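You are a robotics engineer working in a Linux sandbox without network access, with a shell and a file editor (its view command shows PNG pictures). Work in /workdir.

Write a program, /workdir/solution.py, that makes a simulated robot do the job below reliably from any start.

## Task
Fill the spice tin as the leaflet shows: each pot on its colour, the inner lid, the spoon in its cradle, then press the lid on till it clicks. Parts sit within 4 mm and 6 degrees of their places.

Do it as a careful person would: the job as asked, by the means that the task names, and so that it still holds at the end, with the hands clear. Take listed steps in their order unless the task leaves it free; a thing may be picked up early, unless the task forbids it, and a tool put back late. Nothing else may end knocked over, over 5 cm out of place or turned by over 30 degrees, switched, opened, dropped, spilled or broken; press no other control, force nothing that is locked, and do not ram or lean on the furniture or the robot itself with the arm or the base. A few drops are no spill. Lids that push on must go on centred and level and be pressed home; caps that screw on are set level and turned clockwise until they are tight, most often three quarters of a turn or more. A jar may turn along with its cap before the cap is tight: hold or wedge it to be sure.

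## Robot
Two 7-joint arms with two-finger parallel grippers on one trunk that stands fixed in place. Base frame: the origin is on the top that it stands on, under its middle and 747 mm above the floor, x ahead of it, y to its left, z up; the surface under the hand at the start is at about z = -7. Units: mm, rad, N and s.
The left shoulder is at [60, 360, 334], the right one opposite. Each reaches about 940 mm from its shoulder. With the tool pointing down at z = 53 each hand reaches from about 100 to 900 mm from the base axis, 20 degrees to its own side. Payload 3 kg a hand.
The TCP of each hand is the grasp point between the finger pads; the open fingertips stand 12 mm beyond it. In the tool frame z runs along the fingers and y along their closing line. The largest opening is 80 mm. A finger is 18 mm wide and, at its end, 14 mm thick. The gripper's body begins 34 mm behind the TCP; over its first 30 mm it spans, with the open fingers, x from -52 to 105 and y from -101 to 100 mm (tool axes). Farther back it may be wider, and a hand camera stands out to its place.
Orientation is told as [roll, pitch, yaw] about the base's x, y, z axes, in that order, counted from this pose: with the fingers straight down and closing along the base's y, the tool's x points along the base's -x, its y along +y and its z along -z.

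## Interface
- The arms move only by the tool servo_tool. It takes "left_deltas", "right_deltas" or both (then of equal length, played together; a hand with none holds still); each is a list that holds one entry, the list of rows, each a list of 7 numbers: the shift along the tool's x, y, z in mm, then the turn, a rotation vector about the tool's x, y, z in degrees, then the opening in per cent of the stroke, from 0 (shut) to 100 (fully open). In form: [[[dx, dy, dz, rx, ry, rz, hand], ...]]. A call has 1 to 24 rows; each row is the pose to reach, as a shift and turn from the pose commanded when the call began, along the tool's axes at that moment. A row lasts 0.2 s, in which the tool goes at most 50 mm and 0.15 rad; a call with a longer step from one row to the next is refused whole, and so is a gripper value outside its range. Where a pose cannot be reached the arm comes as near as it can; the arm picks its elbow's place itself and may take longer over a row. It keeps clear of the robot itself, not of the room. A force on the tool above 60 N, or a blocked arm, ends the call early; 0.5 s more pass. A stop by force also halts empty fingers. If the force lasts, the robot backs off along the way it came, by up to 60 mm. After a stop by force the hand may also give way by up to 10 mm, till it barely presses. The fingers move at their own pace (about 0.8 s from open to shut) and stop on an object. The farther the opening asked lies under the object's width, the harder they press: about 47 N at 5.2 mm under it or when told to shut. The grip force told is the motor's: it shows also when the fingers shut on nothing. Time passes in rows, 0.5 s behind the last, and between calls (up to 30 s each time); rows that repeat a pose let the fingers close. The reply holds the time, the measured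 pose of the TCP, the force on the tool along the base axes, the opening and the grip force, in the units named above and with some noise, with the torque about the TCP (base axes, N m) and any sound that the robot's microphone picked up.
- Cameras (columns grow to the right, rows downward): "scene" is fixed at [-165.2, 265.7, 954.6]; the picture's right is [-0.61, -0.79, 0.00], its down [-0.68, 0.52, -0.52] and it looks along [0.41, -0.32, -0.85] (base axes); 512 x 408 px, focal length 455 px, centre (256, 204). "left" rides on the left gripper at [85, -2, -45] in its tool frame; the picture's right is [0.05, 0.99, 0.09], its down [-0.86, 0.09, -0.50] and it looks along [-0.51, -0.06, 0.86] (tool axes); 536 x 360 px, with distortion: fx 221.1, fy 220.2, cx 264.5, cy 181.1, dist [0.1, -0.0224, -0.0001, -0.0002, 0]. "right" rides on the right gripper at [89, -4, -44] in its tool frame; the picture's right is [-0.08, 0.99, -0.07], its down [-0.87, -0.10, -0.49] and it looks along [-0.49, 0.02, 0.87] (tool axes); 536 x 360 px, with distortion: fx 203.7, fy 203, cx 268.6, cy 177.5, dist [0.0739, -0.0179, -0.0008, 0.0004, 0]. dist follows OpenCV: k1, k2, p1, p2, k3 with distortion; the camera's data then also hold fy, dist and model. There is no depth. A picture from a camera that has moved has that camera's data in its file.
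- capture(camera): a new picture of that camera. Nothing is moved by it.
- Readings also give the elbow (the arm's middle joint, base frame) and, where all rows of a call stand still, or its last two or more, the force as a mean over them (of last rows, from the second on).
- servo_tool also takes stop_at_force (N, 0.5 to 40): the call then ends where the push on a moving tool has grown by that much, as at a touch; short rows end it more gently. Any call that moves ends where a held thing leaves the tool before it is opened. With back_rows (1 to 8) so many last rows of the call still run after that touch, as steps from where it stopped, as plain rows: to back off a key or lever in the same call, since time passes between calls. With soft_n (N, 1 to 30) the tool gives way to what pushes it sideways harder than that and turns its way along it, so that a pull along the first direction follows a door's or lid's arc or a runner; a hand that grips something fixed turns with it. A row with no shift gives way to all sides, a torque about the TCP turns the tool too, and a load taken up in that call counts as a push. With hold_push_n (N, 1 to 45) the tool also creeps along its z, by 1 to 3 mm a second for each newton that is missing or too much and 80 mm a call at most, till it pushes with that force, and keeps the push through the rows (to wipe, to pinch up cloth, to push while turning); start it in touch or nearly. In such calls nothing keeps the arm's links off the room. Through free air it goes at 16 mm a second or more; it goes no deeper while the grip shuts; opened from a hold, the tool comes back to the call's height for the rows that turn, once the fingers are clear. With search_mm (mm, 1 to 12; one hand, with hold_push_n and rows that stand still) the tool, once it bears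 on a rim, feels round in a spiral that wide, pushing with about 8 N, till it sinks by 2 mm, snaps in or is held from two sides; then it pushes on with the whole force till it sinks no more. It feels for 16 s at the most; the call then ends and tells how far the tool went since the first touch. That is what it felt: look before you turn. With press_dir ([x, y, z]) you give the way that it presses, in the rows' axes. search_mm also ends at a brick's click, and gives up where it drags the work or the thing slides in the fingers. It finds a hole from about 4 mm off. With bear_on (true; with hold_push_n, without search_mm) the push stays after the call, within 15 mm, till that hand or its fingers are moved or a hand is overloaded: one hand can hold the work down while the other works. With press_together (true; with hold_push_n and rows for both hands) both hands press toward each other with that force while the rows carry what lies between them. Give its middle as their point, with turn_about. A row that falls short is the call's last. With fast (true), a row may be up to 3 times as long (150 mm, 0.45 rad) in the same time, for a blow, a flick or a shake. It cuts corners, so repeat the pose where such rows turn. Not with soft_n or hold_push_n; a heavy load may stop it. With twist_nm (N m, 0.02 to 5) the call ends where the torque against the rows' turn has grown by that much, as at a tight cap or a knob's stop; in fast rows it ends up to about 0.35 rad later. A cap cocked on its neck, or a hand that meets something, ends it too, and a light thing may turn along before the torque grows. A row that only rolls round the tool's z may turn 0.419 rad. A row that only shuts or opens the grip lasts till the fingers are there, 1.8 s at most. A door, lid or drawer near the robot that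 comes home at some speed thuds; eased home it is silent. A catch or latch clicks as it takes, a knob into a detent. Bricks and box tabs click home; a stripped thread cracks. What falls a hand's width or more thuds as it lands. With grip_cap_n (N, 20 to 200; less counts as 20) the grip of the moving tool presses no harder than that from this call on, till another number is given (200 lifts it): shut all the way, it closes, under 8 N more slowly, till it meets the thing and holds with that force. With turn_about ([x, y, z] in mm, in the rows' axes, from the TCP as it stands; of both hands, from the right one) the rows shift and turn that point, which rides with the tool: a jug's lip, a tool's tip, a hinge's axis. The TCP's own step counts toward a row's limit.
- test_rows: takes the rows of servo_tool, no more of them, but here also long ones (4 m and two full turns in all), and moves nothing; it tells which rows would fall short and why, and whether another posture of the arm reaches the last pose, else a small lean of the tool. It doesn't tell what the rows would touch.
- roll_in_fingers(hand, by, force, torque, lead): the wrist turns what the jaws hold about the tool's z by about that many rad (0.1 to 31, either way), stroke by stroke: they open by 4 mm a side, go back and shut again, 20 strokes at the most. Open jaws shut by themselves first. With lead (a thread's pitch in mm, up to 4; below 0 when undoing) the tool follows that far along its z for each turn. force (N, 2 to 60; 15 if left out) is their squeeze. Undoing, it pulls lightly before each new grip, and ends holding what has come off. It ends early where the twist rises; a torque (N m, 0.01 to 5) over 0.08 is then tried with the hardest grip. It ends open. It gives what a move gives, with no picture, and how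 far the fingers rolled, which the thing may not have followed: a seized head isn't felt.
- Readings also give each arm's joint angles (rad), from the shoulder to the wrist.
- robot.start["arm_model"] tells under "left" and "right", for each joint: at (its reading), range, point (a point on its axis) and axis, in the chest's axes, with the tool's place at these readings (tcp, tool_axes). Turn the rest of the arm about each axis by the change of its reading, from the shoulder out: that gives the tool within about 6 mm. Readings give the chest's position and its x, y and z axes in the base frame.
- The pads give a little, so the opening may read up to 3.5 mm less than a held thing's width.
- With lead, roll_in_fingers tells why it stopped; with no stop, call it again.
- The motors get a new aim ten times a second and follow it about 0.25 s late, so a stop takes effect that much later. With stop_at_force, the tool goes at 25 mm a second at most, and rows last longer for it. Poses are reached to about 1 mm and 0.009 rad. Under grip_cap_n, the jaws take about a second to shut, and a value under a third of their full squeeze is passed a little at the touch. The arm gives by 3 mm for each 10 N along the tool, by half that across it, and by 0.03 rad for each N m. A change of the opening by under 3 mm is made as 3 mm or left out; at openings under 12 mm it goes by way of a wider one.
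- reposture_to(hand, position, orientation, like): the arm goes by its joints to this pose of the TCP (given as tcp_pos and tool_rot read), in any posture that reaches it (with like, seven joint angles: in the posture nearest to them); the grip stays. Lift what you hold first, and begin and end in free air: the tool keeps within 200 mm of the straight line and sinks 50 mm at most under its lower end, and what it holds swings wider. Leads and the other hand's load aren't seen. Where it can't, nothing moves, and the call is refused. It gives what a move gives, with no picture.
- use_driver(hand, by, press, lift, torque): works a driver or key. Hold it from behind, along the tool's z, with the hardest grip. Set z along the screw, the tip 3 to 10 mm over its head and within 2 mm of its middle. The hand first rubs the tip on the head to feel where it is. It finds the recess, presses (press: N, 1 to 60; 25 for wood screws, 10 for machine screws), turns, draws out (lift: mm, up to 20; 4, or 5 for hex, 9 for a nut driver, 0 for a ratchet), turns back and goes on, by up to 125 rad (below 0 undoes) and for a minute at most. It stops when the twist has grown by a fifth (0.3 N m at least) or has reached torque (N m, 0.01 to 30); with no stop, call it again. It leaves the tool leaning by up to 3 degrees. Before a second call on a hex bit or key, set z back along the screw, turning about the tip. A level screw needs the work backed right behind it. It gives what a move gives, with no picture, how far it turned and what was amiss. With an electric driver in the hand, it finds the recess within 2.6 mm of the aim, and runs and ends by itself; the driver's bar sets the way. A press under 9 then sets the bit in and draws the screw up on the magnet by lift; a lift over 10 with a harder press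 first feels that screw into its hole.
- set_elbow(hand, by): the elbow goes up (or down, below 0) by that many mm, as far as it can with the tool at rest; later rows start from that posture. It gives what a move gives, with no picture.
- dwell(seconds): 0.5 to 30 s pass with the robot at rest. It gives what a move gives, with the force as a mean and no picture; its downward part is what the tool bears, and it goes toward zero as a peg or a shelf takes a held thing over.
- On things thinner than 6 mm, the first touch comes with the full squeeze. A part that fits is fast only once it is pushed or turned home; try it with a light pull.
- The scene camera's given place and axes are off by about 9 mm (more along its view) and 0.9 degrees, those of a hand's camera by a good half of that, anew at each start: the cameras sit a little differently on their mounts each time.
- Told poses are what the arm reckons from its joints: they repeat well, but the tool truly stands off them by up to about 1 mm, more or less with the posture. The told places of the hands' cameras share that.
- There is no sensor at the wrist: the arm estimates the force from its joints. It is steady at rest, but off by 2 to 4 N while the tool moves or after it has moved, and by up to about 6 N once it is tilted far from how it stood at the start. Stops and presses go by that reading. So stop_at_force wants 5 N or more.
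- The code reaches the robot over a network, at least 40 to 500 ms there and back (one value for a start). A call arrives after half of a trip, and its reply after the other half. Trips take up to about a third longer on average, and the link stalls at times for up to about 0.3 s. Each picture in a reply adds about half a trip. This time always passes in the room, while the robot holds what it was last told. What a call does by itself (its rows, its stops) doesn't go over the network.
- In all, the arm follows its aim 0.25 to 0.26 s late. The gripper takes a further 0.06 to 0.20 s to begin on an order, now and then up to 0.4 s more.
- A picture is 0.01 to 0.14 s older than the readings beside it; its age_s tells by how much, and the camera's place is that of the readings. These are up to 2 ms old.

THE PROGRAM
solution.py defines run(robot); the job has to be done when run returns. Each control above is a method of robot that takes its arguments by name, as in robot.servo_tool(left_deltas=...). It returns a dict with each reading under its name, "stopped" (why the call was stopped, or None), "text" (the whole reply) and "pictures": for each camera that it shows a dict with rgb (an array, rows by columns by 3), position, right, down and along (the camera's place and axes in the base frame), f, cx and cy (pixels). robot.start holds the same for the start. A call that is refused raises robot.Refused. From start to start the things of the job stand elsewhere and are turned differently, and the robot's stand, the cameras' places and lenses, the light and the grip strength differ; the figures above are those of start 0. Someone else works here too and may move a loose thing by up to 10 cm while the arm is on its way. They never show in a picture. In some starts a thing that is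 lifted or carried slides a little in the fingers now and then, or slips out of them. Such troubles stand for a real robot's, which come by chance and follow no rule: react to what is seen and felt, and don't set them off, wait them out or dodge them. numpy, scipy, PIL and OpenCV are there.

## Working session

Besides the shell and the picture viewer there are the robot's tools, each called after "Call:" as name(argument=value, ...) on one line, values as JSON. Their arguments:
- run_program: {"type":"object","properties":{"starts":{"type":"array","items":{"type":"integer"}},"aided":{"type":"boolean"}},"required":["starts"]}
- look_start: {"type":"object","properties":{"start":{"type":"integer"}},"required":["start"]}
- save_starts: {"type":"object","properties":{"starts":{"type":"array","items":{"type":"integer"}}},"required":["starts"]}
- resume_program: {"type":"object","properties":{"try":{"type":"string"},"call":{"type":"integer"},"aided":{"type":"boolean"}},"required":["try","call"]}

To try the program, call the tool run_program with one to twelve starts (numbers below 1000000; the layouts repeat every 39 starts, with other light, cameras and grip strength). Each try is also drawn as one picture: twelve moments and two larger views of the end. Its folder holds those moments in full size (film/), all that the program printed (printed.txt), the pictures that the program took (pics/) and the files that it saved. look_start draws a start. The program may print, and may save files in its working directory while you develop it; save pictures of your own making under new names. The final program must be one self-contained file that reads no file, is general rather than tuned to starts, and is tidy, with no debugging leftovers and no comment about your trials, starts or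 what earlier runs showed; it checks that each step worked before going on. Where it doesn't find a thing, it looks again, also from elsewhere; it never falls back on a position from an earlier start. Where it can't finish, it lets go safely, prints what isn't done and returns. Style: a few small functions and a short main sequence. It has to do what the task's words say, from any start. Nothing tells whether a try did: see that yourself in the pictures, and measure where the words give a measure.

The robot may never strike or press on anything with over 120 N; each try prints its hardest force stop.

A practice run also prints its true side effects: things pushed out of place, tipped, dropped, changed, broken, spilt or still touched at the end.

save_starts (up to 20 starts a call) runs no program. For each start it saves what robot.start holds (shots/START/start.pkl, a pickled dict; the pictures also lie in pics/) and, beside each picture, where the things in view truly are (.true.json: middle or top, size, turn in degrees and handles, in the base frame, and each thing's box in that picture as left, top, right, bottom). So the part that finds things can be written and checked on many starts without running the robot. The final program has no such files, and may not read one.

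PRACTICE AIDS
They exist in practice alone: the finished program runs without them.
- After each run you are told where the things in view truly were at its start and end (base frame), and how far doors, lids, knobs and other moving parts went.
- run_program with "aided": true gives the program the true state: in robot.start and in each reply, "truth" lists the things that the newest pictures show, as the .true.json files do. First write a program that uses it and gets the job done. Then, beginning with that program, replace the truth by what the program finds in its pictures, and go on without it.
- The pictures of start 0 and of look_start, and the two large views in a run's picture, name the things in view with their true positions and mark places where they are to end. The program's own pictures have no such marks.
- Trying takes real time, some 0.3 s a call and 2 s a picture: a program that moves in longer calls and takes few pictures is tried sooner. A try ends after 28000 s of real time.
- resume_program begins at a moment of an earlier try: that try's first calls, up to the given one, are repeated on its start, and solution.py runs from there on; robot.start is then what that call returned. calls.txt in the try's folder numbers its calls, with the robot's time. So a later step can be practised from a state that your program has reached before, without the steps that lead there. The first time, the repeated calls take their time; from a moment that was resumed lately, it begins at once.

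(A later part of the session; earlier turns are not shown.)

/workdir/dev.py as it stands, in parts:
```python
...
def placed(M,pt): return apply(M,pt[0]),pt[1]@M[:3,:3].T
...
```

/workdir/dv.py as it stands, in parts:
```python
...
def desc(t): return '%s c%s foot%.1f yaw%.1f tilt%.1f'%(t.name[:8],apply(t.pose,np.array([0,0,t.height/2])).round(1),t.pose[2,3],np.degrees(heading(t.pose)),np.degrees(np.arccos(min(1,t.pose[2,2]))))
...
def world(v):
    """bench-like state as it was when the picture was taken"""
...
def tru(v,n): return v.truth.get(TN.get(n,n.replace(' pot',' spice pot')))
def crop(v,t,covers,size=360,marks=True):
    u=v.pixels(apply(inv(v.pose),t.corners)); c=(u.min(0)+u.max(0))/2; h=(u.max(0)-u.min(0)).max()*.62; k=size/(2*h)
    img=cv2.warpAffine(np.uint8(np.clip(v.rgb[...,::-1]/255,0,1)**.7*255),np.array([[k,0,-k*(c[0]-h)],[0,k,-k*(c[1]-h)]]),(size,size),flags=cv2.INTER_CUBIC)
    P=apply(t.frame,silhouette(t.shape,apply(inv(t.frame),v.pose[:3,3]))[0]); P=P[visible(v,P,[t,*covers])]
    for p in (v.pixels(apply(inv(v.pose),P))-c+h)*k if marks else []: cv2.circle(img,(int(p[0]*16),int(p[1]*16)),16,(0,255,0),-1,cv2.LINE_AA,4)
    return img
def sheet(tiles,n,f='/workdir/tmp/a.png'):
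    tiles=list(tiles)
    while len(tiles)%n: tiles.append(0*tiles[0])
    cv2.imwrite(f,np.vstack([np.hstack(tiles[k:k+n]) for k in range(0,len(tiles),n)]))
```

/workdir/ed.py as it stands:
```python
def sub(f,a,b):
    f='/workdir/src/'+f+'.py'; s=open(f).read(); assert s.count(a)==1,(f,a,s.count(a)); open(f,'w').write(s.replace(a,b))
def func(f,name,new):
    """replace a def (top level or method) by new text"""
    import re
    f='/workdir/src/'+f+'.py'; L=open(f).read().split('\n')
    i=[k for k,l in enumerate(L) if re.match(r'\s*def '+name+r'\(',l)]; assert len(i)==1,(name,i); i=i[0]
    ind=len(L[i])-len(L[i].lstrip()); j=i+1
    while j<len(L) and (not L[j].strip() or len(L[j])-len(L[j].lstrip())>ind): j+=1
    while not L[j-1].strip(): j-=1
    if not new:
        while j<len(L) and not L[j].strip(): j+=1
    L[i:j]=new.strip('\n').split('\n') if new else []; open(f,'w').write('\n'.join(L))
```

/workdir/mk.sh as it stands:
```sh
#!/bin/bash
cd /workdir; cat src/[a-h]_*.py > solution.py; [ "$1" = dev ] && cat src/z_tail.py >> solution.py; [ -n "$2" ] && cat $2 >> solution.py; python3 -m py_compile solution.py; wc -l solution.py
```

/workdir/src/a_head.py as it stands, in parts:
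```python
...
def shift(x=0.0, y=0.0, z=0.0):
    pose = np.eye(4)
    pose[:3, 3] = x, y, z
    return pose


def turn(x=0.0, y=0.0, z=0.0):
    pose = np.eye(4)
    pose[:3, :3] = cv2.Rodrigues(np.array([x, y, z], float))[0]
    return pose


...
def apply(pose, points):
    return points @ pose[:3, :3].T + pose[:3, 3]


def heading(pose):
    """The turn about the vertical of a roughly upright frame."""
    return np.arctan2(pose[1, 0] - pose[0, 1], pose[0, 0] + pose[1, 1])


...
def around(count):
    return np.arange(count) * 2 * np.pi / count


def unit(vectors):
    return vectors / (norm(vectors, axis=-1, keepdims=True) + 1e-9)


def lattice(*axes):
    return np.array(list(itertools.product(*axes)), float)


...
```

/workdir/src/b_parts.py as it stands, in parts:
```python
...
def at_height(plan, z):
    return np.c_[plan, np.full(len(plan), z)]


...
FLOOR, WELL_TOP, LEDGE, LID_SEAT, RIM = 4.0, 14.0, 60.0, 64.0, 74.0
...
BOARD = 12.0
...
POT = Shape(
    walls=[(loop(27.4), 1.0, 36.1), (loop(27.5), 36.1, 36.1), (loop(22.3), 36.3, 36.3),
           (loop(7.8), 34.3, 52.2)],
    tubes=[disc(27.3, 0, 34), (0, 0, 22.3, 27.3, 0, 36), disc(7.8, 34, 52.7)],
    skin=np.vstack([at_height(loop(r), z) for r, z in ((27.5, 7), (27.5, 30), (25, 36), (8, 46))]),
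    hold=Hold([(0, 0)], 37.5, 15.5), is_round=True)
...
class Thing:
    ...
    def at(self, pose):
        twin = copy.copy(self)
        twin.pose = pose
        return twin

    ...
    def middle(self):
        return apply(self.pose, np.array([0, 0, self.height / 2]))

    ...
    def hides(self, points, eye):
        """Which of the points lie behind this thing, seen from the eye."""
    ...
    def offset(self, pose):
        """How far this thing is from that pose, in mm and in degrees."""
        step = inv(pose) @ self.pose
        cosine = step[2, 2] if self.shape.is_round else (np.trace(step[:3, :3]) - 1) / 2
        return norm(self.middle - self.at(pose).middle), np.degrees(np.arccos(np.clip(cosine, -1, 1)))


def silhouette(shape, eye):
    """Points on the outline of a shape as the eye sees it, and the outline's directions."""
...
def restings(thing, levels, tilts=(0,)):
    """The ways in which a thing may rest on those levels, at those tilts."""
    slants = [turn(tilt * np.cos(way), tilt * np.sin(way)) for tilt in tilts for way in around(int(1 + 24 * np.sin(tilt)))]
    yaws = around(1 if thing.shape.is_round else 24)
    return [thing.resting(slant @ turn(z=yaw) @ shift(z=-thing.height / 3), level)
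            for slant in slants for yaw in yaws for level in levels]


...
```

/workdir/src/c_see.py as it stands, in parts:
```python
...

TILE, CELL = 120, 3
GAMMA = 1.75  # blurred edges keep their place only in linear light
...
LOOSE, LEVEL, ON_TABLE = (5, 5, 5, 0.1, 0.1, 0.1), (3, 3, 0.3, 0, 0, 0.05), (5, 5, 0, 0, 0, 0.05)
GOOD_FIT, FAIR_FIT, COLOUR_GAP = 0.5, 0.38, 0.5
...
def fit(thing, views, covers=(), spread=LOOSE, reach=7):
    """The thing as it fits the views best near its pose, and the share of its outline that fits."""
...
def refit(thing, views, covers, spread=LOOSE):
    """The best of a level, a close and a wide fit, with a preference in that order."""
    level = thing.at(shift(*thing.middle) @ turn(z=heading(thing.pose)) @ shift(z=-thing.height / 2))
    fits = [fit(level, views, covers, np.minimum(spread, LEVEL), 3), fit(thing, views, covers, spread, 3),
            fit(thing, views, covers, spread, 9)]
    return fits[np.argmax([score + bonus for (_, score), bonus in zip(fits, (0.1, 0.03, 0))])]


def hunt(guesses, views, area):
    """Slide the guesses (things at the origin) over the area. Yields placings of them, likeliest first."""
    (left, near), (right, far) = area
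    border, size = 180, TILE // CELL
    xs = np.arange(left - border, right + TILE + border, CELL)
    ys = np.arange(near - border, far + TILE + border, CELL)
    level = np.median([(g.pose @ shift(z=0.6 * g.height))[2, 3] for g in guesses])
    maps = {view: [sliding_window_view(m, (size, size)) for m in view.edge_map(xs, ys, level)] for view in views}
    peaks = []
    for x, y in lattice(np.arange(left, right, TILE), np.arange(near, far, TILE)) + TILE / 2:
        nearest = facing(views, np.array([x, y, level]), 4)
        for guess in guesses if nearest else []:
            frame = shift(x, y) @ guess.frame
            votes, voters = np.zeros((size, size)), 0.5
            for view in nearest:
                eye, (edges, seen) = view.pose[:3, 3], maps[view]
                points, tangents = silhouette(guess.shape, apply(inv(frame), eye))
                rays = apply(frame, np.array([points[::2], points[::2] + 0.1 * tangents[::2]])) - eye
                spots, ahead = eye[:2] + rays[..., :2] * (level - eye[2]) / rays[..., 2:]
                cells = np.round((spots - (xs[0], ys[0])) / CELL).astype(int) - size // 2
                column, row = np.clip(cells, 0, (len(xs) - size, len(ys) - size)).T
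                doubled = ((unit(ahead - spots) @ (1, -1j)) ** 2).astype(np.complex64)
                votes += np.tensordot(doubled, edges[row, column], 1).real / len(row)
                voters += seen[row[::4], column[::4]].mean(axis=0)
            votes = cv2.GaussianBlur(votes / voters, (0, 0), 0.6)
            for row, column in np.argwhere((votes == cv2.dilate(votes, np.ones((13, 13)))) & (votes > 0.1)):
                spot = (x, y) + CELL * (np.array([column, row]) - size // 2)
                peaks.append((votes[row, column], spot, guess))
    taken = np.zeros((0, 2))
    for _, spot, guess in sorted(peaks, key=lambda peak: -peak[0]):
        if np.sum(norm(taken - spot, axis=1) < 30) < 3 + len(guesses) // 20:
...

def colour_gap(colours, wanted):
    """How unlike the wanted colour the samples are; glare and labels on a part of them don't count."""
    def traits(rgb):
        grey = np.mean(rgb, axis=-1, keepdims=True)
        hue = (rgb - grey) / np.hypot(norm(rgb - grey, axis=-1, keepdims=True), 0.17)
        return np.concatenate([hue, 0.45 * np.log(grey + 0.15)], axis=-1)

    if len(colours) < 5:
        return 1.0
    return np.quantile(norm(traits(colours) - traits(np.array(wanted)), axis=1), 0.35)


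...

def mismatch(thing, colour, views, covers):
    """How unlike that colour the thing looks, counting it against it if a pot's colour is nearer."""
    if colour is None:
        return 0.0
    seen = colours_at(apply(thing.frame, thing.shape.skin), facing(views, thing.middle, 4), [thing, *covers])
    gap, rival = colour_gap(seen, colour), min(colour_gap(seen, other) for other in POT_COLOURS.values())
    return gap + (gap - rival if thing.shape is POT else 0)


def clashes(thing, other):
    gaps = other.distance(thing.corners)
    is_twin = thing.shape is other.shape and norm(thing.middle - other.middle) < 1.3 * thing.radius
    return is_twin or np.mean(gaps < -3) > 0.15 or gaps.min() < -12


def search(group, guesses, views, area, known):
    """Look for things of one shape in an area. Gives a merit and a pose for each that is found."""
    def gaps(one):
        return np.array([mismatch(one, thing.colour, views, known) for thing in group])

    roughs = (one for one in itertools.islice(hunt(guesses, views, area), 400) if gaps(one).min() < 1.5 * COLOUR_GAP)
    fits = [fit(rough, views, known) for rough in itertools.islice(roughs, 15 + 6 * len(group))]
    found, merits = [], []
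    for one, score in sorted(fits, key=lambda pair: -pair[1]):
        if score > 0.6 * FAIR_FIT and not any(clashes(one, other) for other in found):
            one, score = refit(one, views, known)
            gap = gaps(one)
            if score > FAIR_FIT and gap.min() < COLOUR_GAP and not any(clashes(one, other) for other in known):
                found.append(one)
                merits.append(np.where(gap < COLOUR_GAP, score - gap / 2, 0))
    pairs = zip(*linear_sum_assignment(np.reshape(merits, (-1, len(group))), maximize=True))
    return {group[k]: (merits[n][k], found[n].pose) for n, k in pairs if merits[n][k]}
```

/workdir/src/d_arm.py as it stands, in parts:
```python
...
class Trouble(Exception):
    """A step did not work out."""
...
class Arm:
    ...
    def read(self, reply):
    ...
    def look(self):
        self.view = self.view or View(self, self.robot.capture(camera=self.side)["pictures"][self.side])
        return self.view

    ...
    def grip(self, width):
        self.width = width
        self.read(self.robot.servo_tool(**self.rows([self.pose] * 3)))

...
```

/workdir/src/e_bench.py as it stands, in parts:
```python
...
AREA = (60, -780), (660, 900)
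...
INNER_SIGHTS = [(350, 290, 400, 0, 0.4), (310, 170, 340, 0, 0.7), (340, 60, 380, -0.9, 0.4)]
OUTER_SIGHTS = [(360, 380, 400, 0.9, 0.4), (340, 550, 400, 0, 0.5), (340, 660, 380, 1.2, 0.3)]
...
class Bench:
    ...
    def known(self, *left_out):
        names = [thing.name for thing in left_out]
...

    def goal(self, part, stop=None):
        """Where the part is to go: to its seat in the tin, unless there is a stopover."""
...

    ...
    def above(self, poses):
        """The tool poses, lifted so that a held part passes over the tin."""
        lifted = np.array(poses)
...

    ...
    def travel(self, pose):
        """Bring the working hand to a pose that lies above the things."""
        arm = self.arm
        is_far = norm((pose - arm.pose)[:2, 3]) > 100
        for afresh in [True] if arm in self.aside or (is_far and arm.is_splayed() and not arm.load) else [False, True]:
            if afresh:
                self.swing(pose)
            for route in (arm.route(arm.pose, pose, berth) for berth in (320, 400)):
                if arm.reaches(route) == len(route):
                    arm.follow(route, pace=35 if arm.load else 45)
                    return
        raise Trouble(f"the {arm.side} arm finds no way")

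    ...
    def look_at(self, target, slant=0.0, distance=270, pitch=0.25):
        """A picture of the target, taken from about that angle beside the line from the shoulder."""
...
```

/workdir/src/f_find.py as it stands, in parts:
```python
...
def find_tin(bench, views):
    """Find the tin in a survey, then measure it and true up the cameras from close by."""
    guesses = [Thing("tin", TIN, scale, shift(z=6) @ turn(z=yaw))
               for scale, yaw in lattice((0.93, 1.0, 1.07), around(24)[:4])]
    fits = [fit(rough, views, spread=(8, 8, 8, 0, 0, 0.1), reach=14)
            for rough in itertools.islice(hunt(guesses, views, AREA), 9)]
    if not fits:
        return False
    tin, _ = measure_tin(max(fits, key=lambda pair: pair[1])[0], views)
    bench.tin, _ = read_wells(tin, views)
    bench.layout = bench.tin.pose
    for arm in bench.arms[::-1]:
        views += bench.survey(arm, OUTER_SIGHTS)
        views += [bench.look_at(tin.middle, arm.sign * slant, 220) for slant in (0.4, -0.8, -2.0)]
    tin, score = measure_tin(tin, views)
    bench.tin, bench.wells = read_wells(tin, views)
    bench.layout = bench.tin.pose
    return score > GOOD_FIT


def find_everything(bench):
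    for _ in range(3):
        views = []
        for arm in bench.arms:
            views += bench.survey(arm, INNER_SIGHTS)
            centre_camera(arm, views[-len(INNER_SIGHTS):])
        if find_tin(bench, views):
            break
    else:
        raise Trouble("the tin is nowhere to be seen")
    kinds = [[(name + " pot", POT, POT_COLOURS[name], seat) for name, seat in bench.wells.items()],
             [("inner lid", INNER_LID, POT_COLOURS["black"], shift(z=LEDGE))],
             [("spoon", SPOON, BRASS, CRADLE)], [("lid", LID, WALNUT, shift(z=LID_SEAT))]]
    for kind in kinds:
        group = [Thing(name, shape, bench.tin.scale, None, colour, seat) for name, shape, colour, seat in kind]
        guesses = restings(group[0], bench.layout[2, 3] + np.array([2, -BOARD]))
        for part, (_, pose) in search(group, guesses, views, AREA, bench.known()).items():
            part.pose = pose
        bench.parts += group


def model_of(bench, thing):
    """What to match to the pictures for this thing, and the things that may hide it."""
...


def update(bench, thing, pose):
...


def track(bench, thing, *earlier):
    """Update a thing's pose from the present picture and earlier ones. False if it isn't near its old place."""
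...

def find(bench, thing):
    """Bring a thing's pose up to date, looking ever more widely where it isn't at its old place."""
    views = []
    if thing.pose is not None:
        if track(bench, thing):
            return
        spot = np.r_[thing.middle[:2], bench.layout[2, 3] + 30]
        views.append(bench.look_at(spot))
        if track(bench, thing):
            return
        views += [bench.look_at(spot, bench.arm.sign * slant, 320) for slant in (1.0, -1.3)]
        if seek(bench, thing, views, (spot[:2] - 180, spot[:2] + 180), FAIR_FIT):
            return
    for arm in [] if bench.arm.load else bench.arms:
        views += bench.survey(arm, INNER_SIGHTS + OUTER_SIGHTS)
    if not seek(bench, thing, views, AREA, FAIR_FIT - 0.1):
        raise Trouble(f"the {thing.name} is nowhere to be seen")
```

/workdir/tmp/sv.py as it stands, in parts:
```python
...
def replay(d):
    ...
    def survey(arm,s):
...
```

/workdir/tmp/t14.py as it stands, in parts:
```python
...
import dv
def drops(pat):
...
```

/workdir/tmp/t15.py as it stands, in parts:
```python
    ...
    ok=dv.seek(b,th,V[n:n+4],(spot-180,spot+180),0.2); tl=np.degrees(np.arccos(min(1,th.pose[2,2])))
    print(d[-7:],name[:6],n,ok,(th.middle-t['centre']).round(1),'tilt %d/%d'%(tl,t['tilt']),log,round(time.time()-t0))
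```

```bash
cd /workdir && cat > tmp/t16.py <<'E'
import sys; sys.path.insert(0,'/workdir/tmp')
from t14 import *
tiles=[]
for d,name,n,V in drops('017'):
    if (d[-2:],n) not in [('10',35),('52',62),('t9',20),('t9',48),('t9',62),('10',28),('52',55)]: continue
    print(d[-2:],name,[(tru(v,name) or {}).get('centre') for v in V[n:n+4]])
    t=next((tru(v,name) for v in V[n+3:n-1:-1] if tru(v,name)),None); b=world(V[n]); th=b.T[name]; cov=b.known(th); views=V[n:n+4]
    F=[]
    for w in around(24):
        g=th.at(shift(*t['centre'])@turn(z=w)@turn(x=np.radians(t['tilt']))@shift(z=-th.height/2)); F.append(fit(g,views,cov,(1,1,1,.1,.1,0),3))
    f,sc=max(F,key=lambda p:p[1]); print('   ',round(sc,2),round(mismatch(f,th.colour,views,cov),2),desc(f),[round(fit(f,[v],cov,LOOSE,3)[1],2).item() for v in views])
    if (d[-2:],n)!=('52',55): tiles+=[crop(v,f,cov,150) for v in views]
sheet(tiles,8)
E
python3 tmp/t16.py
```

```text
10 red pot [[245.0, -120.0, 33.0], [245.0, -120.0, 33.0], [245.0, -120.0, 33.0], [245.0, -120.0, 33.0]]
    0.7 0.14 red pot c[ 245.3 -118.7   32.9] foot32.8 yaw-36.7 tilt89.7 [0.68, 0.74, 0.59, 0.7]
10 yellow pot [[335.0, -47.0, 37.0], [335.0, -47.0, 37.0], [335.0, -47.0, 37.0], [335.0, -47.0, 37.0]]
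    0.69 0.13 yellow p c[335.2 -47.5  37.6] foot37.7 yaw174.6 tilt90.1 [0.71, 0.63, 0.64, 0.58]
52 blue pot [[361.0, 135.0, 35.0], [361.0, 135.0, 35.0], [361.0, 135.0, 35.0], [361.0, 135.0, 35.0]]
    0.65 0.12 blue pot c[361.5 134.3  34.9] foot55.7 yaw-36.2 tilt138.8 [0.56, 0.81, 0.54, 0.69]
52 black pot [[378.0, -53.0, 41.0], [378.0, -53.0, 41.0], [378.0, -53.0, 41.0], [378.0, -53.0, 41.0]]
    0.46 0.1 black po c[378.3 -53.5  41. ] foot40.9 yaw-27.0 tilt90.0 [0.45, 0.55, 0.52, 0.36]
t9 purple pot [[374.0, -140.0, 35.0], [374.0, -140.0, 35.0], [374.0, -140.0, 35.0], [374.0, -140.0, 35.0]]
    0.63 0.16 purple p c[ 373.8 -139.7   34.7] foot34.9 yaw22.1 tilt90.4 [0.59, 0.61, 0.58, 0.74]
t9 green pot [[303.0, 111.0, 35.0], [303.0, 111.0, 35.0], [303.0, 111.0, 35.0], [303.0, 111.0, 35.0]]
    0.59 0.13 green po c[303.  111.   34.8] foot34.8 yaw-172.5 tilt90.0 [0.54, 0.62, 0.67, 0.56]
t9 black pot [[331.0, 26.0, 39.0], [331.0, 26.0, 39.0], [331.0, 26.0, 39.0], [331.0, 26.0, 39.0]]
    0.53 0.14 black po c[331.4  26.8  38.7] foot38.7 yaw1.0 tilt90.1 [0.55, 0.54, 0.51, 0.48]
```

View /workdir/tmp/a.png

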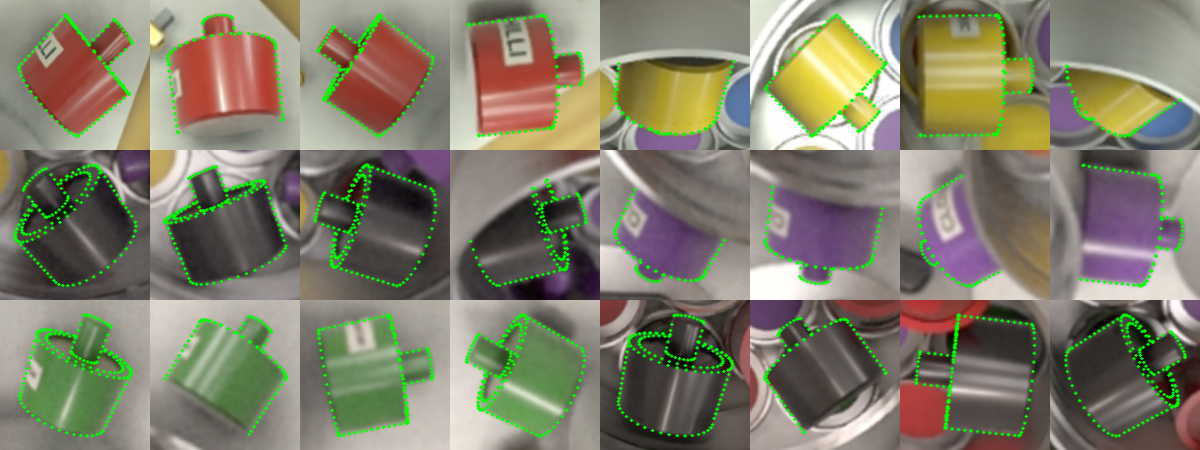

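```bash
cd /workdir && python3 - <<'E'
from ed import *
sub('c_see','''            frame = shift(x, y) @ guess.frame
            votes, voters''','''            placed = guess.at(shift(x, y) @ guess.pose)
            votes, voters''')
sub('c_see','''                points, tangents = silhouette(guess.shape, apply(inv(frame), eye))
                rays = apply(frame, np.array([points[::2], points[::2] + 0.1 * tangents[::2]])) - eye
''','''                points, tangents = silhouette(guess.shape, apply(inv(placed.frame), eye))
                strokes = apply(placed.frame, np.array([points[::2], points[::2] + 0.1 * tangents[::2]]))
                rays = strokes[:, ~placed.hides(strokes[0], eye)] - eye
''')
E
cat > tmp/par.sh <<'E'
#!/bin/bash
cd /workdir; export OMP_NUM_THREADS=1; f=$1; shift
python3 $f 0 "$@" > tmp/o0.txt 2>&1 & python3 $f 1 "$@" > tmp/o1.txt 2>&1; wait; cat tmp/o0.txt tmp/o1.txt
E
chmod +x tmp/par.sh; sed -i 's/^    print(d\[-7:\]/    if not ok or abs(th.middle-t["centre"]).max()>2 or len(log)>2: print(d[-7:]/' tmp/t15.py; tmp/par.sh tmp/t15.py
```

```text
start52 black  62 True [ 176.3 -202.5    9.7] tilt 107/90 ['-', '0.33/148', '0.50/107'] 20
_start9 green  48 True [  1.9 -14.1  -1.7] tilt 93/90 ['-', '-', '0.41/93'] 18
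_start9 black  62 True [ 82.9 -89.9 -13.1] tilt 99/90 ['-', '-', '0.28/99'] 21
start10 red po 28 True [ 9.1 13.4 -0.7] tilt 92/90 ['-', '-', '0.39/92'] 20
start52 orange 41 True [-12.7  -8.2  -0.4] tilt 89/90 ['-', '0.55/89'] 7
start52 blue p 55 True [ 4.4  9.1 13.1] tilt 41/139 ['-', '-', '0.49/41'] 22
_start9 orange 41 True [-0.4 -0.1 -1.1] tilt 89/90 ['-', '0.47/87', '0.49/89'] 22
_start9 blue p 55 True [ 0.4 -0.2 -0.8] tilt 89/90 ['-', '0.46/89', '0.46/88'] 19
```

```bash
cd /workdir && cat > tmp/t17.py <<'E'
import sys; sys.path.insert(0,'/workdir/tmp')
from t14 import *
for d,name,n,V in drops('017'):
    if (d[-2:],n) not in [('52',62),('t9',48),('t9',62),('10',28),('52',55)]: continue
    t=next((tru(v,name) for v in V[n+3:n-1:-1] if tru(v,name)),None); b=world(V[n]); th=b.T[name]; cov=b.known(th); views=V[n:n+4]; spot=th.middle[:2]
    F=[fit(th.at(shift(*t['centre'])@turn(z=w)@turn(x=np.radians(t['tilt']))@shift(z=-th.height/2)),views,cov,(1,1,1,.1,.1,0),3) for w in around(24)]
    f,sc=max(F,key=lambda p:p[1])
    g=restings(th,b.layout[2,3]+np.array((-12,3)),(1.57,2.43))
    for vs in (views,views[1:]):
        R=list(itertools.islice(hunt(g,vs,(spot-180,spot+180)),400))
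        print(name,(f.middle[:2]-spot).round(),[(k,*map(round,r.offset(f.pose))) for k,r in enumerate(R) if r.offset(f.pose)[0]<30])
E
python3 tmp/t17.py
```

```text
red pot [-30. -38.] [(0, 17, 113), (2, 17, 131), (3, 17, 130), (5, 17, 124), (9, 17, 71), (11, 16, 59), (12, 18, 122)]
red pot [-30. -38.] [(0, 17, 130), (2, 17, 131), (4, 17, 71), (5, 17, 81), (6, 17, 113), (7, 18, 122), (13, 15, 50)]
blue pot [ 23. 106.] [(0, 15, 80), (1, 14, 75), (2, 15, 80), (3, 15, 82), (4, 13, 67), (5, 18, 131), (6, 14, 74), (312, 30, 113)]
blue pot [ 23. 106.] [(0, 15, 80), (1, 14, 75), (2, 15, 80), (3, 15, 82), (4, 5, 1), (5, 13, 67), (6, 18, 131)]
black pot [-36.  12.] [(46, 6, 65), (49, 14, 131), (76, 10, 107), (82, 14, 102), (87, 29, 93), (89, 20, 54), (90, 13, 126)]
black pot [-36.  12.] [(45, 10, 107), (63, 13, 131), (68, 6, 65), (69, 28, 93), (87, 8, 93), (150, 26, 87)]
green pot [-4. 31.] [(9, 18, 121), (13, 17, 109), (15, 14, 50), (17, 14, 51), (18, 15, 59), (19, 5, 121), (26, 21, 129)]
green pot [-4. 31.] [(6, 18, 121), (11, 17, 109), (14, 14, 50), (21, 15, 59), (22, 14, 51), (33, 5, 121), (40, 4, 109)]
black pot [  3. -22.] [(22, 11, 131), (23, 24, 127), (24, 19, 104), (25, 27, 104), (28, 24, 131), (30, 19, 105)]
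black pot [  3. -22.] [(12, 27, 104), (17, 24, 105), (24, 19, 104), (26, 24, 131), (27, 16, 105), (28, 17, 91), (29, 23, 91)]
```

```bash
cd /workdir && python3 - <<'E'
from ed import *
sub('c_see','''                cells = np.round((spots - (xs[0], ys[0])) / CELL).astype(int) - size // 2
                column, row = np.clip(cells, 0, (len(xs) - size, len(ys) - size)).T
                doubled = ((unit(ahead - spots) @ (1, -1j)) ** 2).astype(np.complex64)
''','''                cells, once = np.unique(np.round((spots - (xs[0], ys[0])) / CELL), axis=0, return_index=True)
                column, row = np.clip(cells.astype(int) - size // 2, 0, (len(xs) - size, len(ys) - size)).T
                doubled = ((unit(ahead - spots)[once] @ (1, -1j)) ** 2).astype(np.complex64)
''')
E
python3 tmp/t17.py | awk 'NR%2'; sed -i 's/(1.57,2.43))/(np.radians(t["tilt"]),))/' tmp/t17.py;  python3 tmp/t17.py | awk 'NR%2'
```

```text
red pot [-30. -38.] [(0, 17, 113), (1, 17, 131), (4, 17, 130), (7, 17, 71), (8, 18, 122), (9, 18, 124), (10, 16, 59)]
blue pot [ 23. 106.] [(0, 18, 131), (1, 15, 82), (2, 5, 1), (3, 13, 75), (4, 15, 80), (5, 15, 80), (6, 15, 131)]
black pot [-36.  12.] [(45, 6, 65), (74, 14, 131), (77, 20, 54), (86, 19, 49), (91, 10, 107), (104, 14, 126), (141, 29, 123), (142, 28, 57)]
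green pot [-4. 31.] [(13, 18, 121), (15, 14, 50), (16, 17, 109), (21, 15, 59), (24, 14, 51), (25, 21, 129), (28, 5, 121), (298, 30, 158)]
black pot [  3. -22.] [(24, 19, 104), (29, 11, 131), (32, 16, 89), (33, 26, 105), (35, 25, 91), (36, 16, 106), (37, 16, 105)]
red pot [-30. -38.] [(5, 12, 179), (7, 5, 93), (8, 3, 79), (10, 5, 8), (12, 15, 93)]
blue pot [ 23. 106.] [(0, 15, 81), (1, 15, 80), (2, 17, 82), (3, 5, 1)]
black pot [-36.  12.] [(60, 29, 171), (71, 27, 142), (72, 6, 2), (79, 28, 157), (118, 30, 160)]
green pot [-4. 31.] [(21, 6, 130), (22, 13, 173), (23, 3, 0), (24, 21, 173), (27, 8, 58)]
black pot [  3. -22.] [(13, 19, 100), (16, 19, 85), (17, 25, 172), (19, 13, 174), (21, 15, 114)]
```

```bash
cd /workdir && sed -i 's/^for d,name,n,V in drops/dv.TILE=int(sys.argv[1])\nfor d,name,n,V in drops/; s/for vs in (views,views\[1:\])/for vs in (views,)/' tmp/t17.py; time python3 tmp/t17.py 42
```

```text
red pot [-30. -38.] [(0, 4, 7), (2, 3, 8), (3, 17, 179), (9, 4, 79), (10, 16, 107)]
blue pot [ 23. 106.] [(0, 3, 1), (1, 17, 82), (2, 14, 75), (3, 15, 74)]
black pot [-36.  12.] [(71, 2, 2), (72, 19, 171), (80, 28, 117), (87, 25, 74), (98, 29, 146), (109, 30, 160)]
green pot [-4. 31.] [(21, 3, 0), (30, 13, 173), (31, 20, 173), (35, 5, 58), (37, 14, 58), (269, 26, 86), (287, 26, 72)]
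black pot [  3. -22.] [(15, 15, 102), (21, 19, 100), (24, 24, 157), (25, 27, 100), (26, 20, 172), (118, 28, 85)]
real	0m54.621s
user	1m42.129s
sys	0m0.519s
```

```bash
cd /workdir && python3 - <<'E'
from ed import *
sub('c_see','''def hunt(guesses, views, area):
    """Slide the guesses (things at the origin) over the area. Yields placings of them, likeliest first."""
    (left, near), (right, far) = area
    border, size = 180, TILE // CELL
    xs = np.arange(left - border, right + TILE + border, CELL)
    ys = np.arange(near - border, far + TILE + border, CELL)
''','''def tiling(area, width=120):
    return Tiles(lattice(*(np.arange(first + width / 2, last + width / 3, width) for first, last in zip(*area))), width)


def hunt(guesses, views, tiles):
    """Slide the guesses (things at the origin) over the tiles. Yields placings of them, likeliest first."""
    size = tiles.width // CELL
    xs, ys = (np.arange(min(along) - 240, max(along) + 240, CELL) for along in tiles.centres.T)
''')
sub('c_see','for x, y in lattice(np.arange(left, right, TILE), np.arange(near, far, TILE)) + TILE / 2:','for x, y in tiles.centres:')
sub('c_see','TILE, CELL = 120, 3','Tiles = namedtuple("Tiles", "centres width")\nCELL = 3')
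sub('c_see','def search(group, guesses, views, area, known):','def search(group, guesses, views, tiles, known):')
sub('c_see','of one shape in an area.','of one shape on the tiles.')
sub('c_see','hunt(guesses, views, area), 400)','hunt(guesses, views, tiles), 200)')
sub('f_find','hunt(guesses, views, AREA)','hunt(guesses, views, tiling(AREA))')
sub('f_find','views, AREA, bench.known())','views, tiling(AREA), bench.known())')
func('f_find','seek','''
def whereabouts(bench, model, views, area, covers):
    """Guesses at how a lost thing may rest, likeliest first, and the tiles on which to try them."""
    board, tiles = bench.layout[2, 3], tiling(area)
    if model.seat is None:
        yield [model.at(shift(z=board) @ turn(z=heading(model.pose) + yaw)) for yaw in (-0.3, 0, 0.3)], tiles
        return
    yield restings(model, board + np.array([-BOARD, 2, model.seat[2, 3] + 6])), tiles
    ways = [((-8, LEDGE), [0.2]), ([-4], (0.4, 0.65))]
    if model.shape is POT:
        centres, width = tiling(area, 30)
        gaps = [mismatch(model.at(shift(x, y, board + 8)), model.colour, views, covers, 0.6) for x, y in centres]
        tiles = Tiles(centres[np.argsort(gaps)[:16]], width)
        ways = [((-BOARD, 3, 40), [1.57]), ((-BOARD, 3), [2.43]), ((-8, 8, 24, 40), (0, 0.3, 0.6, 0.9, 1.25, 1.9))]
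    for levels, tilts in ways:
        yield restings(model, board + np.array(levels), tilts), tiles


def seek(bench, thing, views, area, least_merit):
    """Search an area for a thing that has been moved or has fallen."""
    (model, covers), finds = model_of(bench, thing), [(0, None)]
    for guesses, tiles in whereabouts(bench, model, views, area, covers):
        finds += search([model], guesses, views, tiles, covers).values()
        merit, pose = max(finds, key=lambda pair: pair[0])
        if merit > GOOD_FIT:
            break
    if merit > least_merit:
        update(bench, thing, pose)
    return merit > least_merit
''')
sub('c_see','def mismatch(thing, colour, views, covers):','def mismatch(thing, colour, views, covers, share=0.35):')
sub('c_see','colour_gap(seen, colour), min(colour_gap(seen, other) for','colour_gap(seen, colour, share), min(colour_gap(seen, other, share) for')
sub('c_see','def colour_gap(colours, wanted):','def colour_gap(colours, wanted, share=0.35):')
sub('c_see','''the samples are; glare and labels on a part of them don't count.''','''the best share of the samples is; the rest may be glare or labels.''')
sub('c_see','axis=1), 0.35)','axis=1), share)')
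E
tmp/par.sh tmp/t15.py; cat tmp/sv.py
```

```text
start10 yellow 35 True [-135.4  139.4   -4. ] tilt 120/90 ['-', '-', '0.36/120', '0.31/39'] 19
start52 black  62 True [ 6.4 12.4 -1.8] tilt 95/90 ['-', '-', '-', '0.38/95'] 30
_start9 black  62 True [ 0.4  0.8 -0.4] tilt 90/90 ['-', '0.45/90', '-', '0.37/107'] 33
start10 orange 42 True [-0.3  0.4 -0. ] tilt 138/139 ['-', '0.36/90', '0.72/138'] 8
start52 orange 41 True [-12.7  -8.2  -0.3] tilt 89/90 ['-', '0.57/89'] 8
start52 blue p 55 True [ 0.1 -0.7 -0.2] tilt 138/139 ['-', '-', '0.58/138'] 8
_start9 orange 41 True [ -6.  -14.3  -1. ] tilt 87/90 ['-', '0.44/87', '0.30/142', '-'] 29
_start9 blue p 55 True [12.9 -7.2 -1.1] tilt 88/90 ['-', '0.46/88', '-', '0.47/88'] 28
"""replay of find_everything on saved surveys"""
import sys; sys.path.insert(0,'/workdir')
import dv
from dv import *
def replay(d):
    arms,V,T=loadshots(d+'/shots.pkl'); V=[v for v in V if len(v.d['things'])<=1]; T={}
    for v in V: T.update(v.truth)
    for a in arms.values(): a.camera_fix=np.eye(4); a.white=np.ones(3); a.sign=1 if a.side=='left' else -1
    b=Bench.__new__(Bench); b.arms=list(arms.values()); b.parts=[]; b.seated=[]; b.tin=b.layout=None
    first=[v for v in V if not v.d['things']]; rest=[v for v in V if v.d['things']]
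    def survey(arm,s):
        b.arm=arm
        return [v for v in first if v.arm is arm] if s is dv.INNER_SIGHTS else [v for v in rest if v.arm is arm][:-3]
    cnt=itertools.count()
    b.survey=survey; b.look_at=lambda *a:[v for v in rest if v.arm is b.arm][-3:][next(cnt)%3]
    t0=time.process_time(); dv.find_everything(b); V[0].truth=T
    print(d[-11:],len(V),'%.0fs'%(time.process_time()-t0),' '.join('%s %s'%(t.name[:3],'MISSING' if t.pose is None else (t.middle-tru(V[0],t.name)['centre']).round().astype(int).tolist()) for t in [b.tin]+b.parts if tru(V[0],t.name)).replace(', ',','))
    return b,V
if __name__=='__main__':
    for d in sorted(sum((glob.glob(f'/workdir/runs/{p}*') for p in sys.argv[1:]),[])):
        b,V=replay(d); print([ (a.camera_fix[:3,3],np.degrees(cv2.Rodrigues(a.camera_fix[:3,:3])[0].ravel())) for a in b.arms])
```

```bash
cd /workdir && python3 - <<'E'
from ed import *
sub('f_find','''        centres, width = tiling(area, 30)
        gaps = [mismatch(model.at(shift(x, y, board + 8)), model.colour, views, covers, 0.6) for x, y in centres]
        tiles = Tiles(centres[np.argsort(gaps)[:16]], width)
''','''        tiles = tiles_in_colour(model.at(shift(z=board + 8)), views, area, covers)
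''')
sub('c_see','def clashes(','''def tiles_in_colour(guess, views, area, covers):
    """The small tiles of the area that stand out most in the colour of the guess (a thing at the origin)."""
    centres, width = tiling(area, 30)
    gaps = np.array([mismatch(guess.at(shift(x, y) @ guess.pose), guess.colour, views, covers, 0.6) for x, y in centres])
    round_about = np.array([np.quantile(gaps[norm(centres - centre, axis=1) < 80], 0.4) for centre in centres])
    return Tiles(centres[np.argsort(gaps - 0.6 * round_about)[:16]], width)


def clashes(''')
func('f_find','find','''
def find(bench, thing):
    """Bring a thing's pose up to date, looking ever more widely where it isn't at its old place."""
    views = [bench.arm.look()]
    if thing.pose is not None:
        if track(bench, thing):
            return
        spot = np.r_[thing.middle[:2], bench.layout[2, 3] + 30]
        views.append(bench.look_at(spot, 0, 250, 0.45))
        if track(bench, thing):
            return
        views += [bench.look_at(spot, bench.arm.sign * slant, 290, 0.1) for slant in (1.0, -1.5)]
        if seek(bench, thing, views, (spot[:2] - 180, spot[:2] + 180), FAIR_FIT):
            return
    for arm in [] if bench.arm.load else bench.arms:
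        views += bench.survey(arm, INNER_SIGHTS + OUTER_SIGHTS)
    if not seek(bench, thing, views, AREA, FAIR_FIT - 0.1):
        raise Trouble(f"the {thing.name} is nowhere to be seen")
''')
sub('e_bench','pace=35 if arm.load','pace=25 if arm.load')
E
tmp/par.sh tmp/t15.py
python3 - <<'E'
s=open('/workdir/tmp/sv.py').read()
s=s[:s.index("    print(d[-11:]")]+'''    E={t.name:None if t.pose is None else t.middle-tru(V[0],t.name)['centre'] for t in [b.tin]+b.parts if tru(V[0],t.name)}
    print(d[-11:],len(V),'%.0fs'%(time.process_time()-t0),len(E),' '.join('%s %s'%(n[:3],'MISSING' if e is None else e.round()) for n,e in E.items() if e is None or abs(e).max()>2.2))
    return b,V
if __name__=='__main__':
    for d in sorted(sum((glob.glob(f'/workdir/runs/{p}*') for p in sys.argv[2:]),[]))[int(sys.argv[1])::2]: replay(d)
'''
open('/workdir/tmp/sv.py','w').write(s)
E
tmp/par.sh tmp/sv.py 013 014_start0 015_start4 017
cat > tmp/x3.py <<'E'
_sd=set_down; _dropped=set()
def set_down(b,part,leave,stop):
    rng=np.random.default_rng(int(abs(part.pose[1,3])*10)); arm=b.arm
    if part.name not in _dropped and part.name.split()[0] in ('purple','yellow','green','inner','spoon','lid'):
        _dropped.add(part.name)
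        a=rng.uniform(0,7); r=rng.uniform(72,92)*b.tin.scale if part.shape is POT else rng.uniform(20,150)
        if part.shape is not POT: a=np.arctan2(*apply(inv(b.tin.pose),part.middle)[1::-1])
        to=(b.tin.pose@turn(z=a)@shift(r)-b.goal(part,stop))[:2,3]
        b.travel(b.above(shift(*to)@leave)); arm.grip(45); arm.grip(0); raise Trouble('TEST DROP %d'%r)
    _sd(b,part,leave,stop)
E
./mk.sh dev tmp/x3.py
```

```text
start52 black  62 True [-143.3  -84.8   -0.2] tilt 136/90 ['-', '-', '0.42/136', '0.38/95'] 30
_start9 black  62 True [ 0.4  0.8 -0.4] tilt 90/90 ['-', '0.45/90', '-', '0.37/107'] 33
start10 orange 42 True [-0.3  0.4 -0. ] tilt 138/139 ['-', '0.36/90', '0.72/138'] 12
start52 orange 41 True [-12.7  -8.2  -0.3] tilt 89/90 ['-', '0.57/89'] 8
start52 blue p 55 True [ 0.1 -0.7 -0.2] tilt 138/139 ['-', '-', '0.58/138'] 9
_start9 blue p 55 True [12.9 -7.2 -1.1] tilt 88/90 ['-', '0.46/88', '-', '0.47/88'] 27
Traceback (most recent call last):
  File "/workdir/tmp/sv.py", line 21, in <module>
    for d in sorted(sum((glob.glob(f'/workdir/runs/{p}*') for p in sys.argv[2:]),[]))[int(sys.argv[1])::2]: replay(d)
                                                                                                            ~~~~~~^^^
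  File "/workdir/tmp/sv.py", line 16, in replay
    t0=time.process_time(); dv.find_everything(b); V[0].truth=T
                            ~~~~~~~~~~~~~~~~~~^^^
  File "/workdir/src/f_find.py", line 31, in find_everything
    if find_tin(bench, views):
       ~~~~~~~~^^^^^^^^^^^^^^
  File "/workdir/src/f_find.py", line 18, in find_tin
    views += [bench.look_at(tin.middle, arm.sign * slant, 220) for slant in (0.4, -0.8, -2.0)]
              ~~~~~~~~~~~~~^^^^^^^^^^^^^^^^^^^^^^^^^^^^^^^^^^^
  File "/workdir/tmp/sv.py", line 15, in <lambda>
    b.survey=survey; b.look_at=lambda *a:[v for v in rest if v.arm is b.arm][-3:][next(cnt)%3]
                                         ~~~~~~~~~~~~~~~~~~~~~~~~~~~~~~~~~~~~~~~~^^^^^^^^^^^^^
IndexError: list index out of range
Traceback (most recent call last):
  File "/workdir/tmp/sv.py", line 21, in <module>
    for d in sorted(sum((glob.glob(f'/workdir/runs/{p}*') for p in sys.argv[2:]),[]))[int(sys.argv[1])::2]: replay(d)
                                                                                                            ~~~~~~^^^
  File "/workdir/tmp/sv.py", line 16, in replay
    t0=time.process_time(); dv.find_everything(b); V[0].truth=T
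                            ~~~~~~~~~~~~~~~~~~^^^
  File "/workdir/src/f_find.py", line 31, in find_everything
    if find_tin(bench, views):
       ~~~~~~~~^^^^^^^^^^^^^^
  File "/workdir/src/f_find.py", line 18, in find_tin
    views += [bench.look_at(tin.middle, arm.sign * slant, 220) for slant in (0.4, -0.8, -2.0)]
              ~~~~~~~~~~~~~^^^^^^^^^^^^^^^^^^^^^^^^^^^^^^^^^^^
  File "/workdir/tmp/sv.py", line 15, in <lambda>
    b.survey=survey; b.look_at=lambda *a:[v for v in rest if v.arm is b.arm][-3:][next(cnt)%3]
                                         ~~~~~~~~~~~~~~~~~~~~~~~~~~~~~~~~~~~~~~~~^^^^^^^^^^^^^
IndexError: list index out of range
1252 solution.py
```

```bash
cd /workdir && tmp/par.sh tmp/sv.py 014_start0 015 017 2>&1 | tail -12
```

```text
/014_start0 17 43s 11 spo [-1. -1. -3.] lid [-1.  0. -4.]
015_start35 15 41s 11 red MISSING
017_start10 18 45s 11 red [0. 0. 3.] inn [ 0.  0. -2.] lid [ 0.  1. -4.]
/017_start9 17 46s 11 
015_start27 15 40s 11 
/015_start4 17 45s 11 
017_start52 17 41s 11 lid [-0. -1. -4.]
```

```bash
cd /workdir && cat > tmp/t18.py <<'E'
import sys; sys.path.insert(0,'/workdir/tmp')
from sv import *
import cProfile,pstats
pr=cProfile.Profile(); pr.enable(); b,V=replay('runs/015_start35'); pr.disable()
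import io; s=io.StringIO(); pstats.Stats(pr,stream=s).sort_stats('cumtime').print_stats(16); print('\n'.join(l[:50]+l[l.rfind('('):] for l in s.getvalue().split('\n')[9:24]))
th=b.parts[1]; c=np.array(tru(V[0],th.name)['centre'])
g=restings(th,b.layout[2,3]+np.array([2,-12]))
for k,r in enumerate(itertools.islice(hunt(g,V,tiling(AREA)),300)):
    if norm(r.middle-c)<30:
        f,s=fit(r,V,[b.tin]); f2,s2=refit(f,V,[b.tin]); print(k,r.middle-c,round(mismatch(r,th.colour,V,[b.tin]),2),round(s,2),desc(f),round(s2,2),desc(f2))
E
python3 tmp/t18.py
```

```text
015_start35 15 86s 11 red MISSING
      244    0.635    0.003   28.542    0.117 /wor(align)
      170    4.662    0.027   27.888    0.164 /wor(hunt)
      240    0.005    0.000   27.152    0.113 /wor(fit)
      124    0.001    0.000   25.727    0.207 /wor(<genexpr>)
    34126    3.013    0.000   19.261    0.001 /wor(silhouette)
     9908    0.161    0.000   15.848    0.002 /wor(outline)
       37    0.001    0.000   10.689    0.289 /wor(refit)
   734210    0.779    0.000   10.433    0.000 /wor(at_height)
    12795    0.149    0.000    9.362    0.001 /wor(visible)
    57188    2.450    0.000    9.329    0.000 /wor(hides)
   743579    6.069    0.000    8.585    0.000 /nix(__getitem__)
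        1    0.000    0.000    7.887    7.887 /wor(find_tin)
     9361    2.537    0.000    5.753    0.001 /wor(edges)


14 [ 5.   -5.    6.05] 0.15 0.36 red pot c[136.8 505.4  28.1] foot3.5 yaw0.0 tilt10.6 0.37 red pot c[136.8 505.4  28.1] foot3.5 yaw0.0 tilt10.9
18 [-7.    4.   -7.95] 0.1 0.35 red pot c[136.  505.9  28.1] foot3.4 yaw0.0 tilt10.1 0.34 red pot c[136.6 505.2  29.1] foot4.5 yaw-0.0 tilt11.0
```

```bash
cd /workdir && python3 - <<'E'
from ed import *
sub('b_parts','return np.c_[plan, np.full(len(plan), z)]','return np.concatenate([plan, np.full((len(plan), 1), z)], axis=1)')
sub('c_see','if score > FAIR_FIT and gap.min()','if score > 0.85 * FAIR_FIT and gap.min()')
E
./mk.sh dev tmp/x3.py
```

```text
1252 solution.py
```

Call:
run_program(starts=[11,31], aided=true)

```text
start 11: the program ran to its end; ended at 334 s after 176 calls; force stops 0; side effects: none; picture: runs/018_start11/film.png
truly, at the start (base frame, mm): yellow spice pot middle [486.0, 67.0, 36.0], turned 33.0 degrees; red spice pot middle [501.0, -73.0, 36.0], turned 39.0 degrees; green spice pot middle [334.0, 300.0, 24.0], turned 64.0 degrees; black spice pot middle [279.0, 161.0, 36.0], turned 60.0 degrees; blue spice pot middle [331.0, 203.0, 36.0], turned 148.0 degrees; orange spice pot middle [277.0, 59.0, 36.0], turned -116.0 degrees; purple spice pot middle [446.0, 271.0, 24.0], turned -90.0 degrees; flat inner lid middle [415.0, -306.0, 19.0], turned 6.0 degrees; brass spice spoon middle [224.0, -286.0, 20.0], turned -93.0 degrees; spice tin lid middle [229.0, -564.0, 29.0], turned 159.0 degrees; leaflet middle [628.0, -167.0, 131.0], turned -93.0 degrees; white prep board middle [342.0, -168.0, 7.0], turned -93.0 degrees; steel spice tin middle [316.0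, -91.0, 46.0], turned -93.0 degrees
truly, at the end (base frame, mm): yellow spice pot middle [486.0, 67.0, 36.0], turned 33.0 degrees; red spice pot middle [501.0, -73.0, 36.0], turned 39.0 degrees; green spice pot middle [334.0, 300.0, 24.0], turned 64.0 degrees; black spice pot middle [279.0, 161.0, 36.0], turned 60.0 degrees; blue spice pot middle [331.0, 203.0, 36.0], turned 148.0 degrees; orange spice pot middle [277.0, 59.0, 36.0], turned -116.0 degrees; purple spice pot middle [273.0, -62.0, 41.0], turned -123.0 degrees; flat inner lid middle [415.0, -306.0, 19.0], turned 6.0 degrees; brass spice spoon middle [224.0, -286.0, 20.0], turned -93.0 degrees; steel spice tin middle [316.0, -91.0, 46.0], turned -93.0 degrees; white prep board middle [342.0, -168.0, 7.0], turned -93.0 degrees; white spoon middle [582.0, 844.0, 8.0], turned -129.0 degrees; leaflet middle [628.0, -167.0, 131.0], turned -93.0 degrees; wooden tasting tray middle [595.0, 842.0, 8.0], turned -144.0 degrees
Stopped: the purple pot is not in place (the purple pot is out of reach). Not put in: purple pot, red pot, yellow pot, orange pot, green pot, blue pot, black pot, inner lid, spoon, lid.

start 31: the program ran to its end; ended at 224 s after 126 calls; force stops 0; side effects: spice clove was dropped, not set down; picture: runs/018_start31/film.png
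truly, at the start (base frame, mm): yellow spice pot middle [443.0, 630.0, 31.0], turned 36.0 degrees; red spice pot middle [254.0, 515.0, 36.0], turned -168.0 degrees; green spice pot middle [397.0, 490.0, 36.0], turned 95.0 degrees; black spice pot middle [330.0, 643.0, 24.0], turned -165.0 degrees; blue spice pot middle [464.0, 263.0, 36.0], turned -37.0 degrees; purple spice pot middle [309.0, 398.0, 36.0], turned -160.0 degrees; flat inner lid middle [392.0, 72.0, 19.0], turned -177.0 degrees; brass spice spoon middle [239.0, 56.0, 21.0], turned -86.0 degrees; spice tin lid middle [170.0, -114.0, 29.0], turned -175.0 degrees; leaflet middle [622.0, 203.0, 131.0], turned -86.0 degrees; white prep board middle [338.0, 186.0, 8.0], turned -86.0 degrees; steel spice tin middle [306.0, 260.0, 46.0], turned -86.0 degrees
truly, at the end (base frame, mm): yellow spice pot middle [443.0, 630.0, 31.0], turned 36.0 degrees; red spice pot middle [254.0, 515.0, 36.0], turned -168.0 degrees; green spice pot middle [397.0, 490.0, 36.0], turned 95.0 degrees; black spice pot middle [330.0, 643.0, 24.0], turned -165.0 degrees; blue spice pot middle [464.0, 263.0, 36.0], turned -37.0 degrees; orange spice pot middle [137.0, 529.0, 30.0], turned 73.0 degrees; purple spice pot middle [360.0, 237.0, 39.0], turned 103.0 degrees; flat inner lid middle [392.0, 72.0, 19.0], turned -177.0 degrees; brass spice spoon middle [239.0, 56.0, 21.0], turned -86.0 degrees; spice tin lid middle [170.0, -114.0, 29.0], turned -175.0 degrees; green t-shirt middle [444.0, -474.0, 1.0], its own corners (two of the hem, then the upper outer ends) [[306.0, -688.0, 0.0], [607.0, -669.0, 1.0], [668.0, -359.0, 2.0], [208.0, -387.0, 2.0]], the middle of its top edge [433.0, -294.0, 0.0], 100% lying open
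Stopped: the purple pot is not in place (the purple pot is out of reach). Not put in: purple pot, red pot, yellow pot, orange pot, green pot, blue pot, black pot, inner lid, spoon, lid.
```

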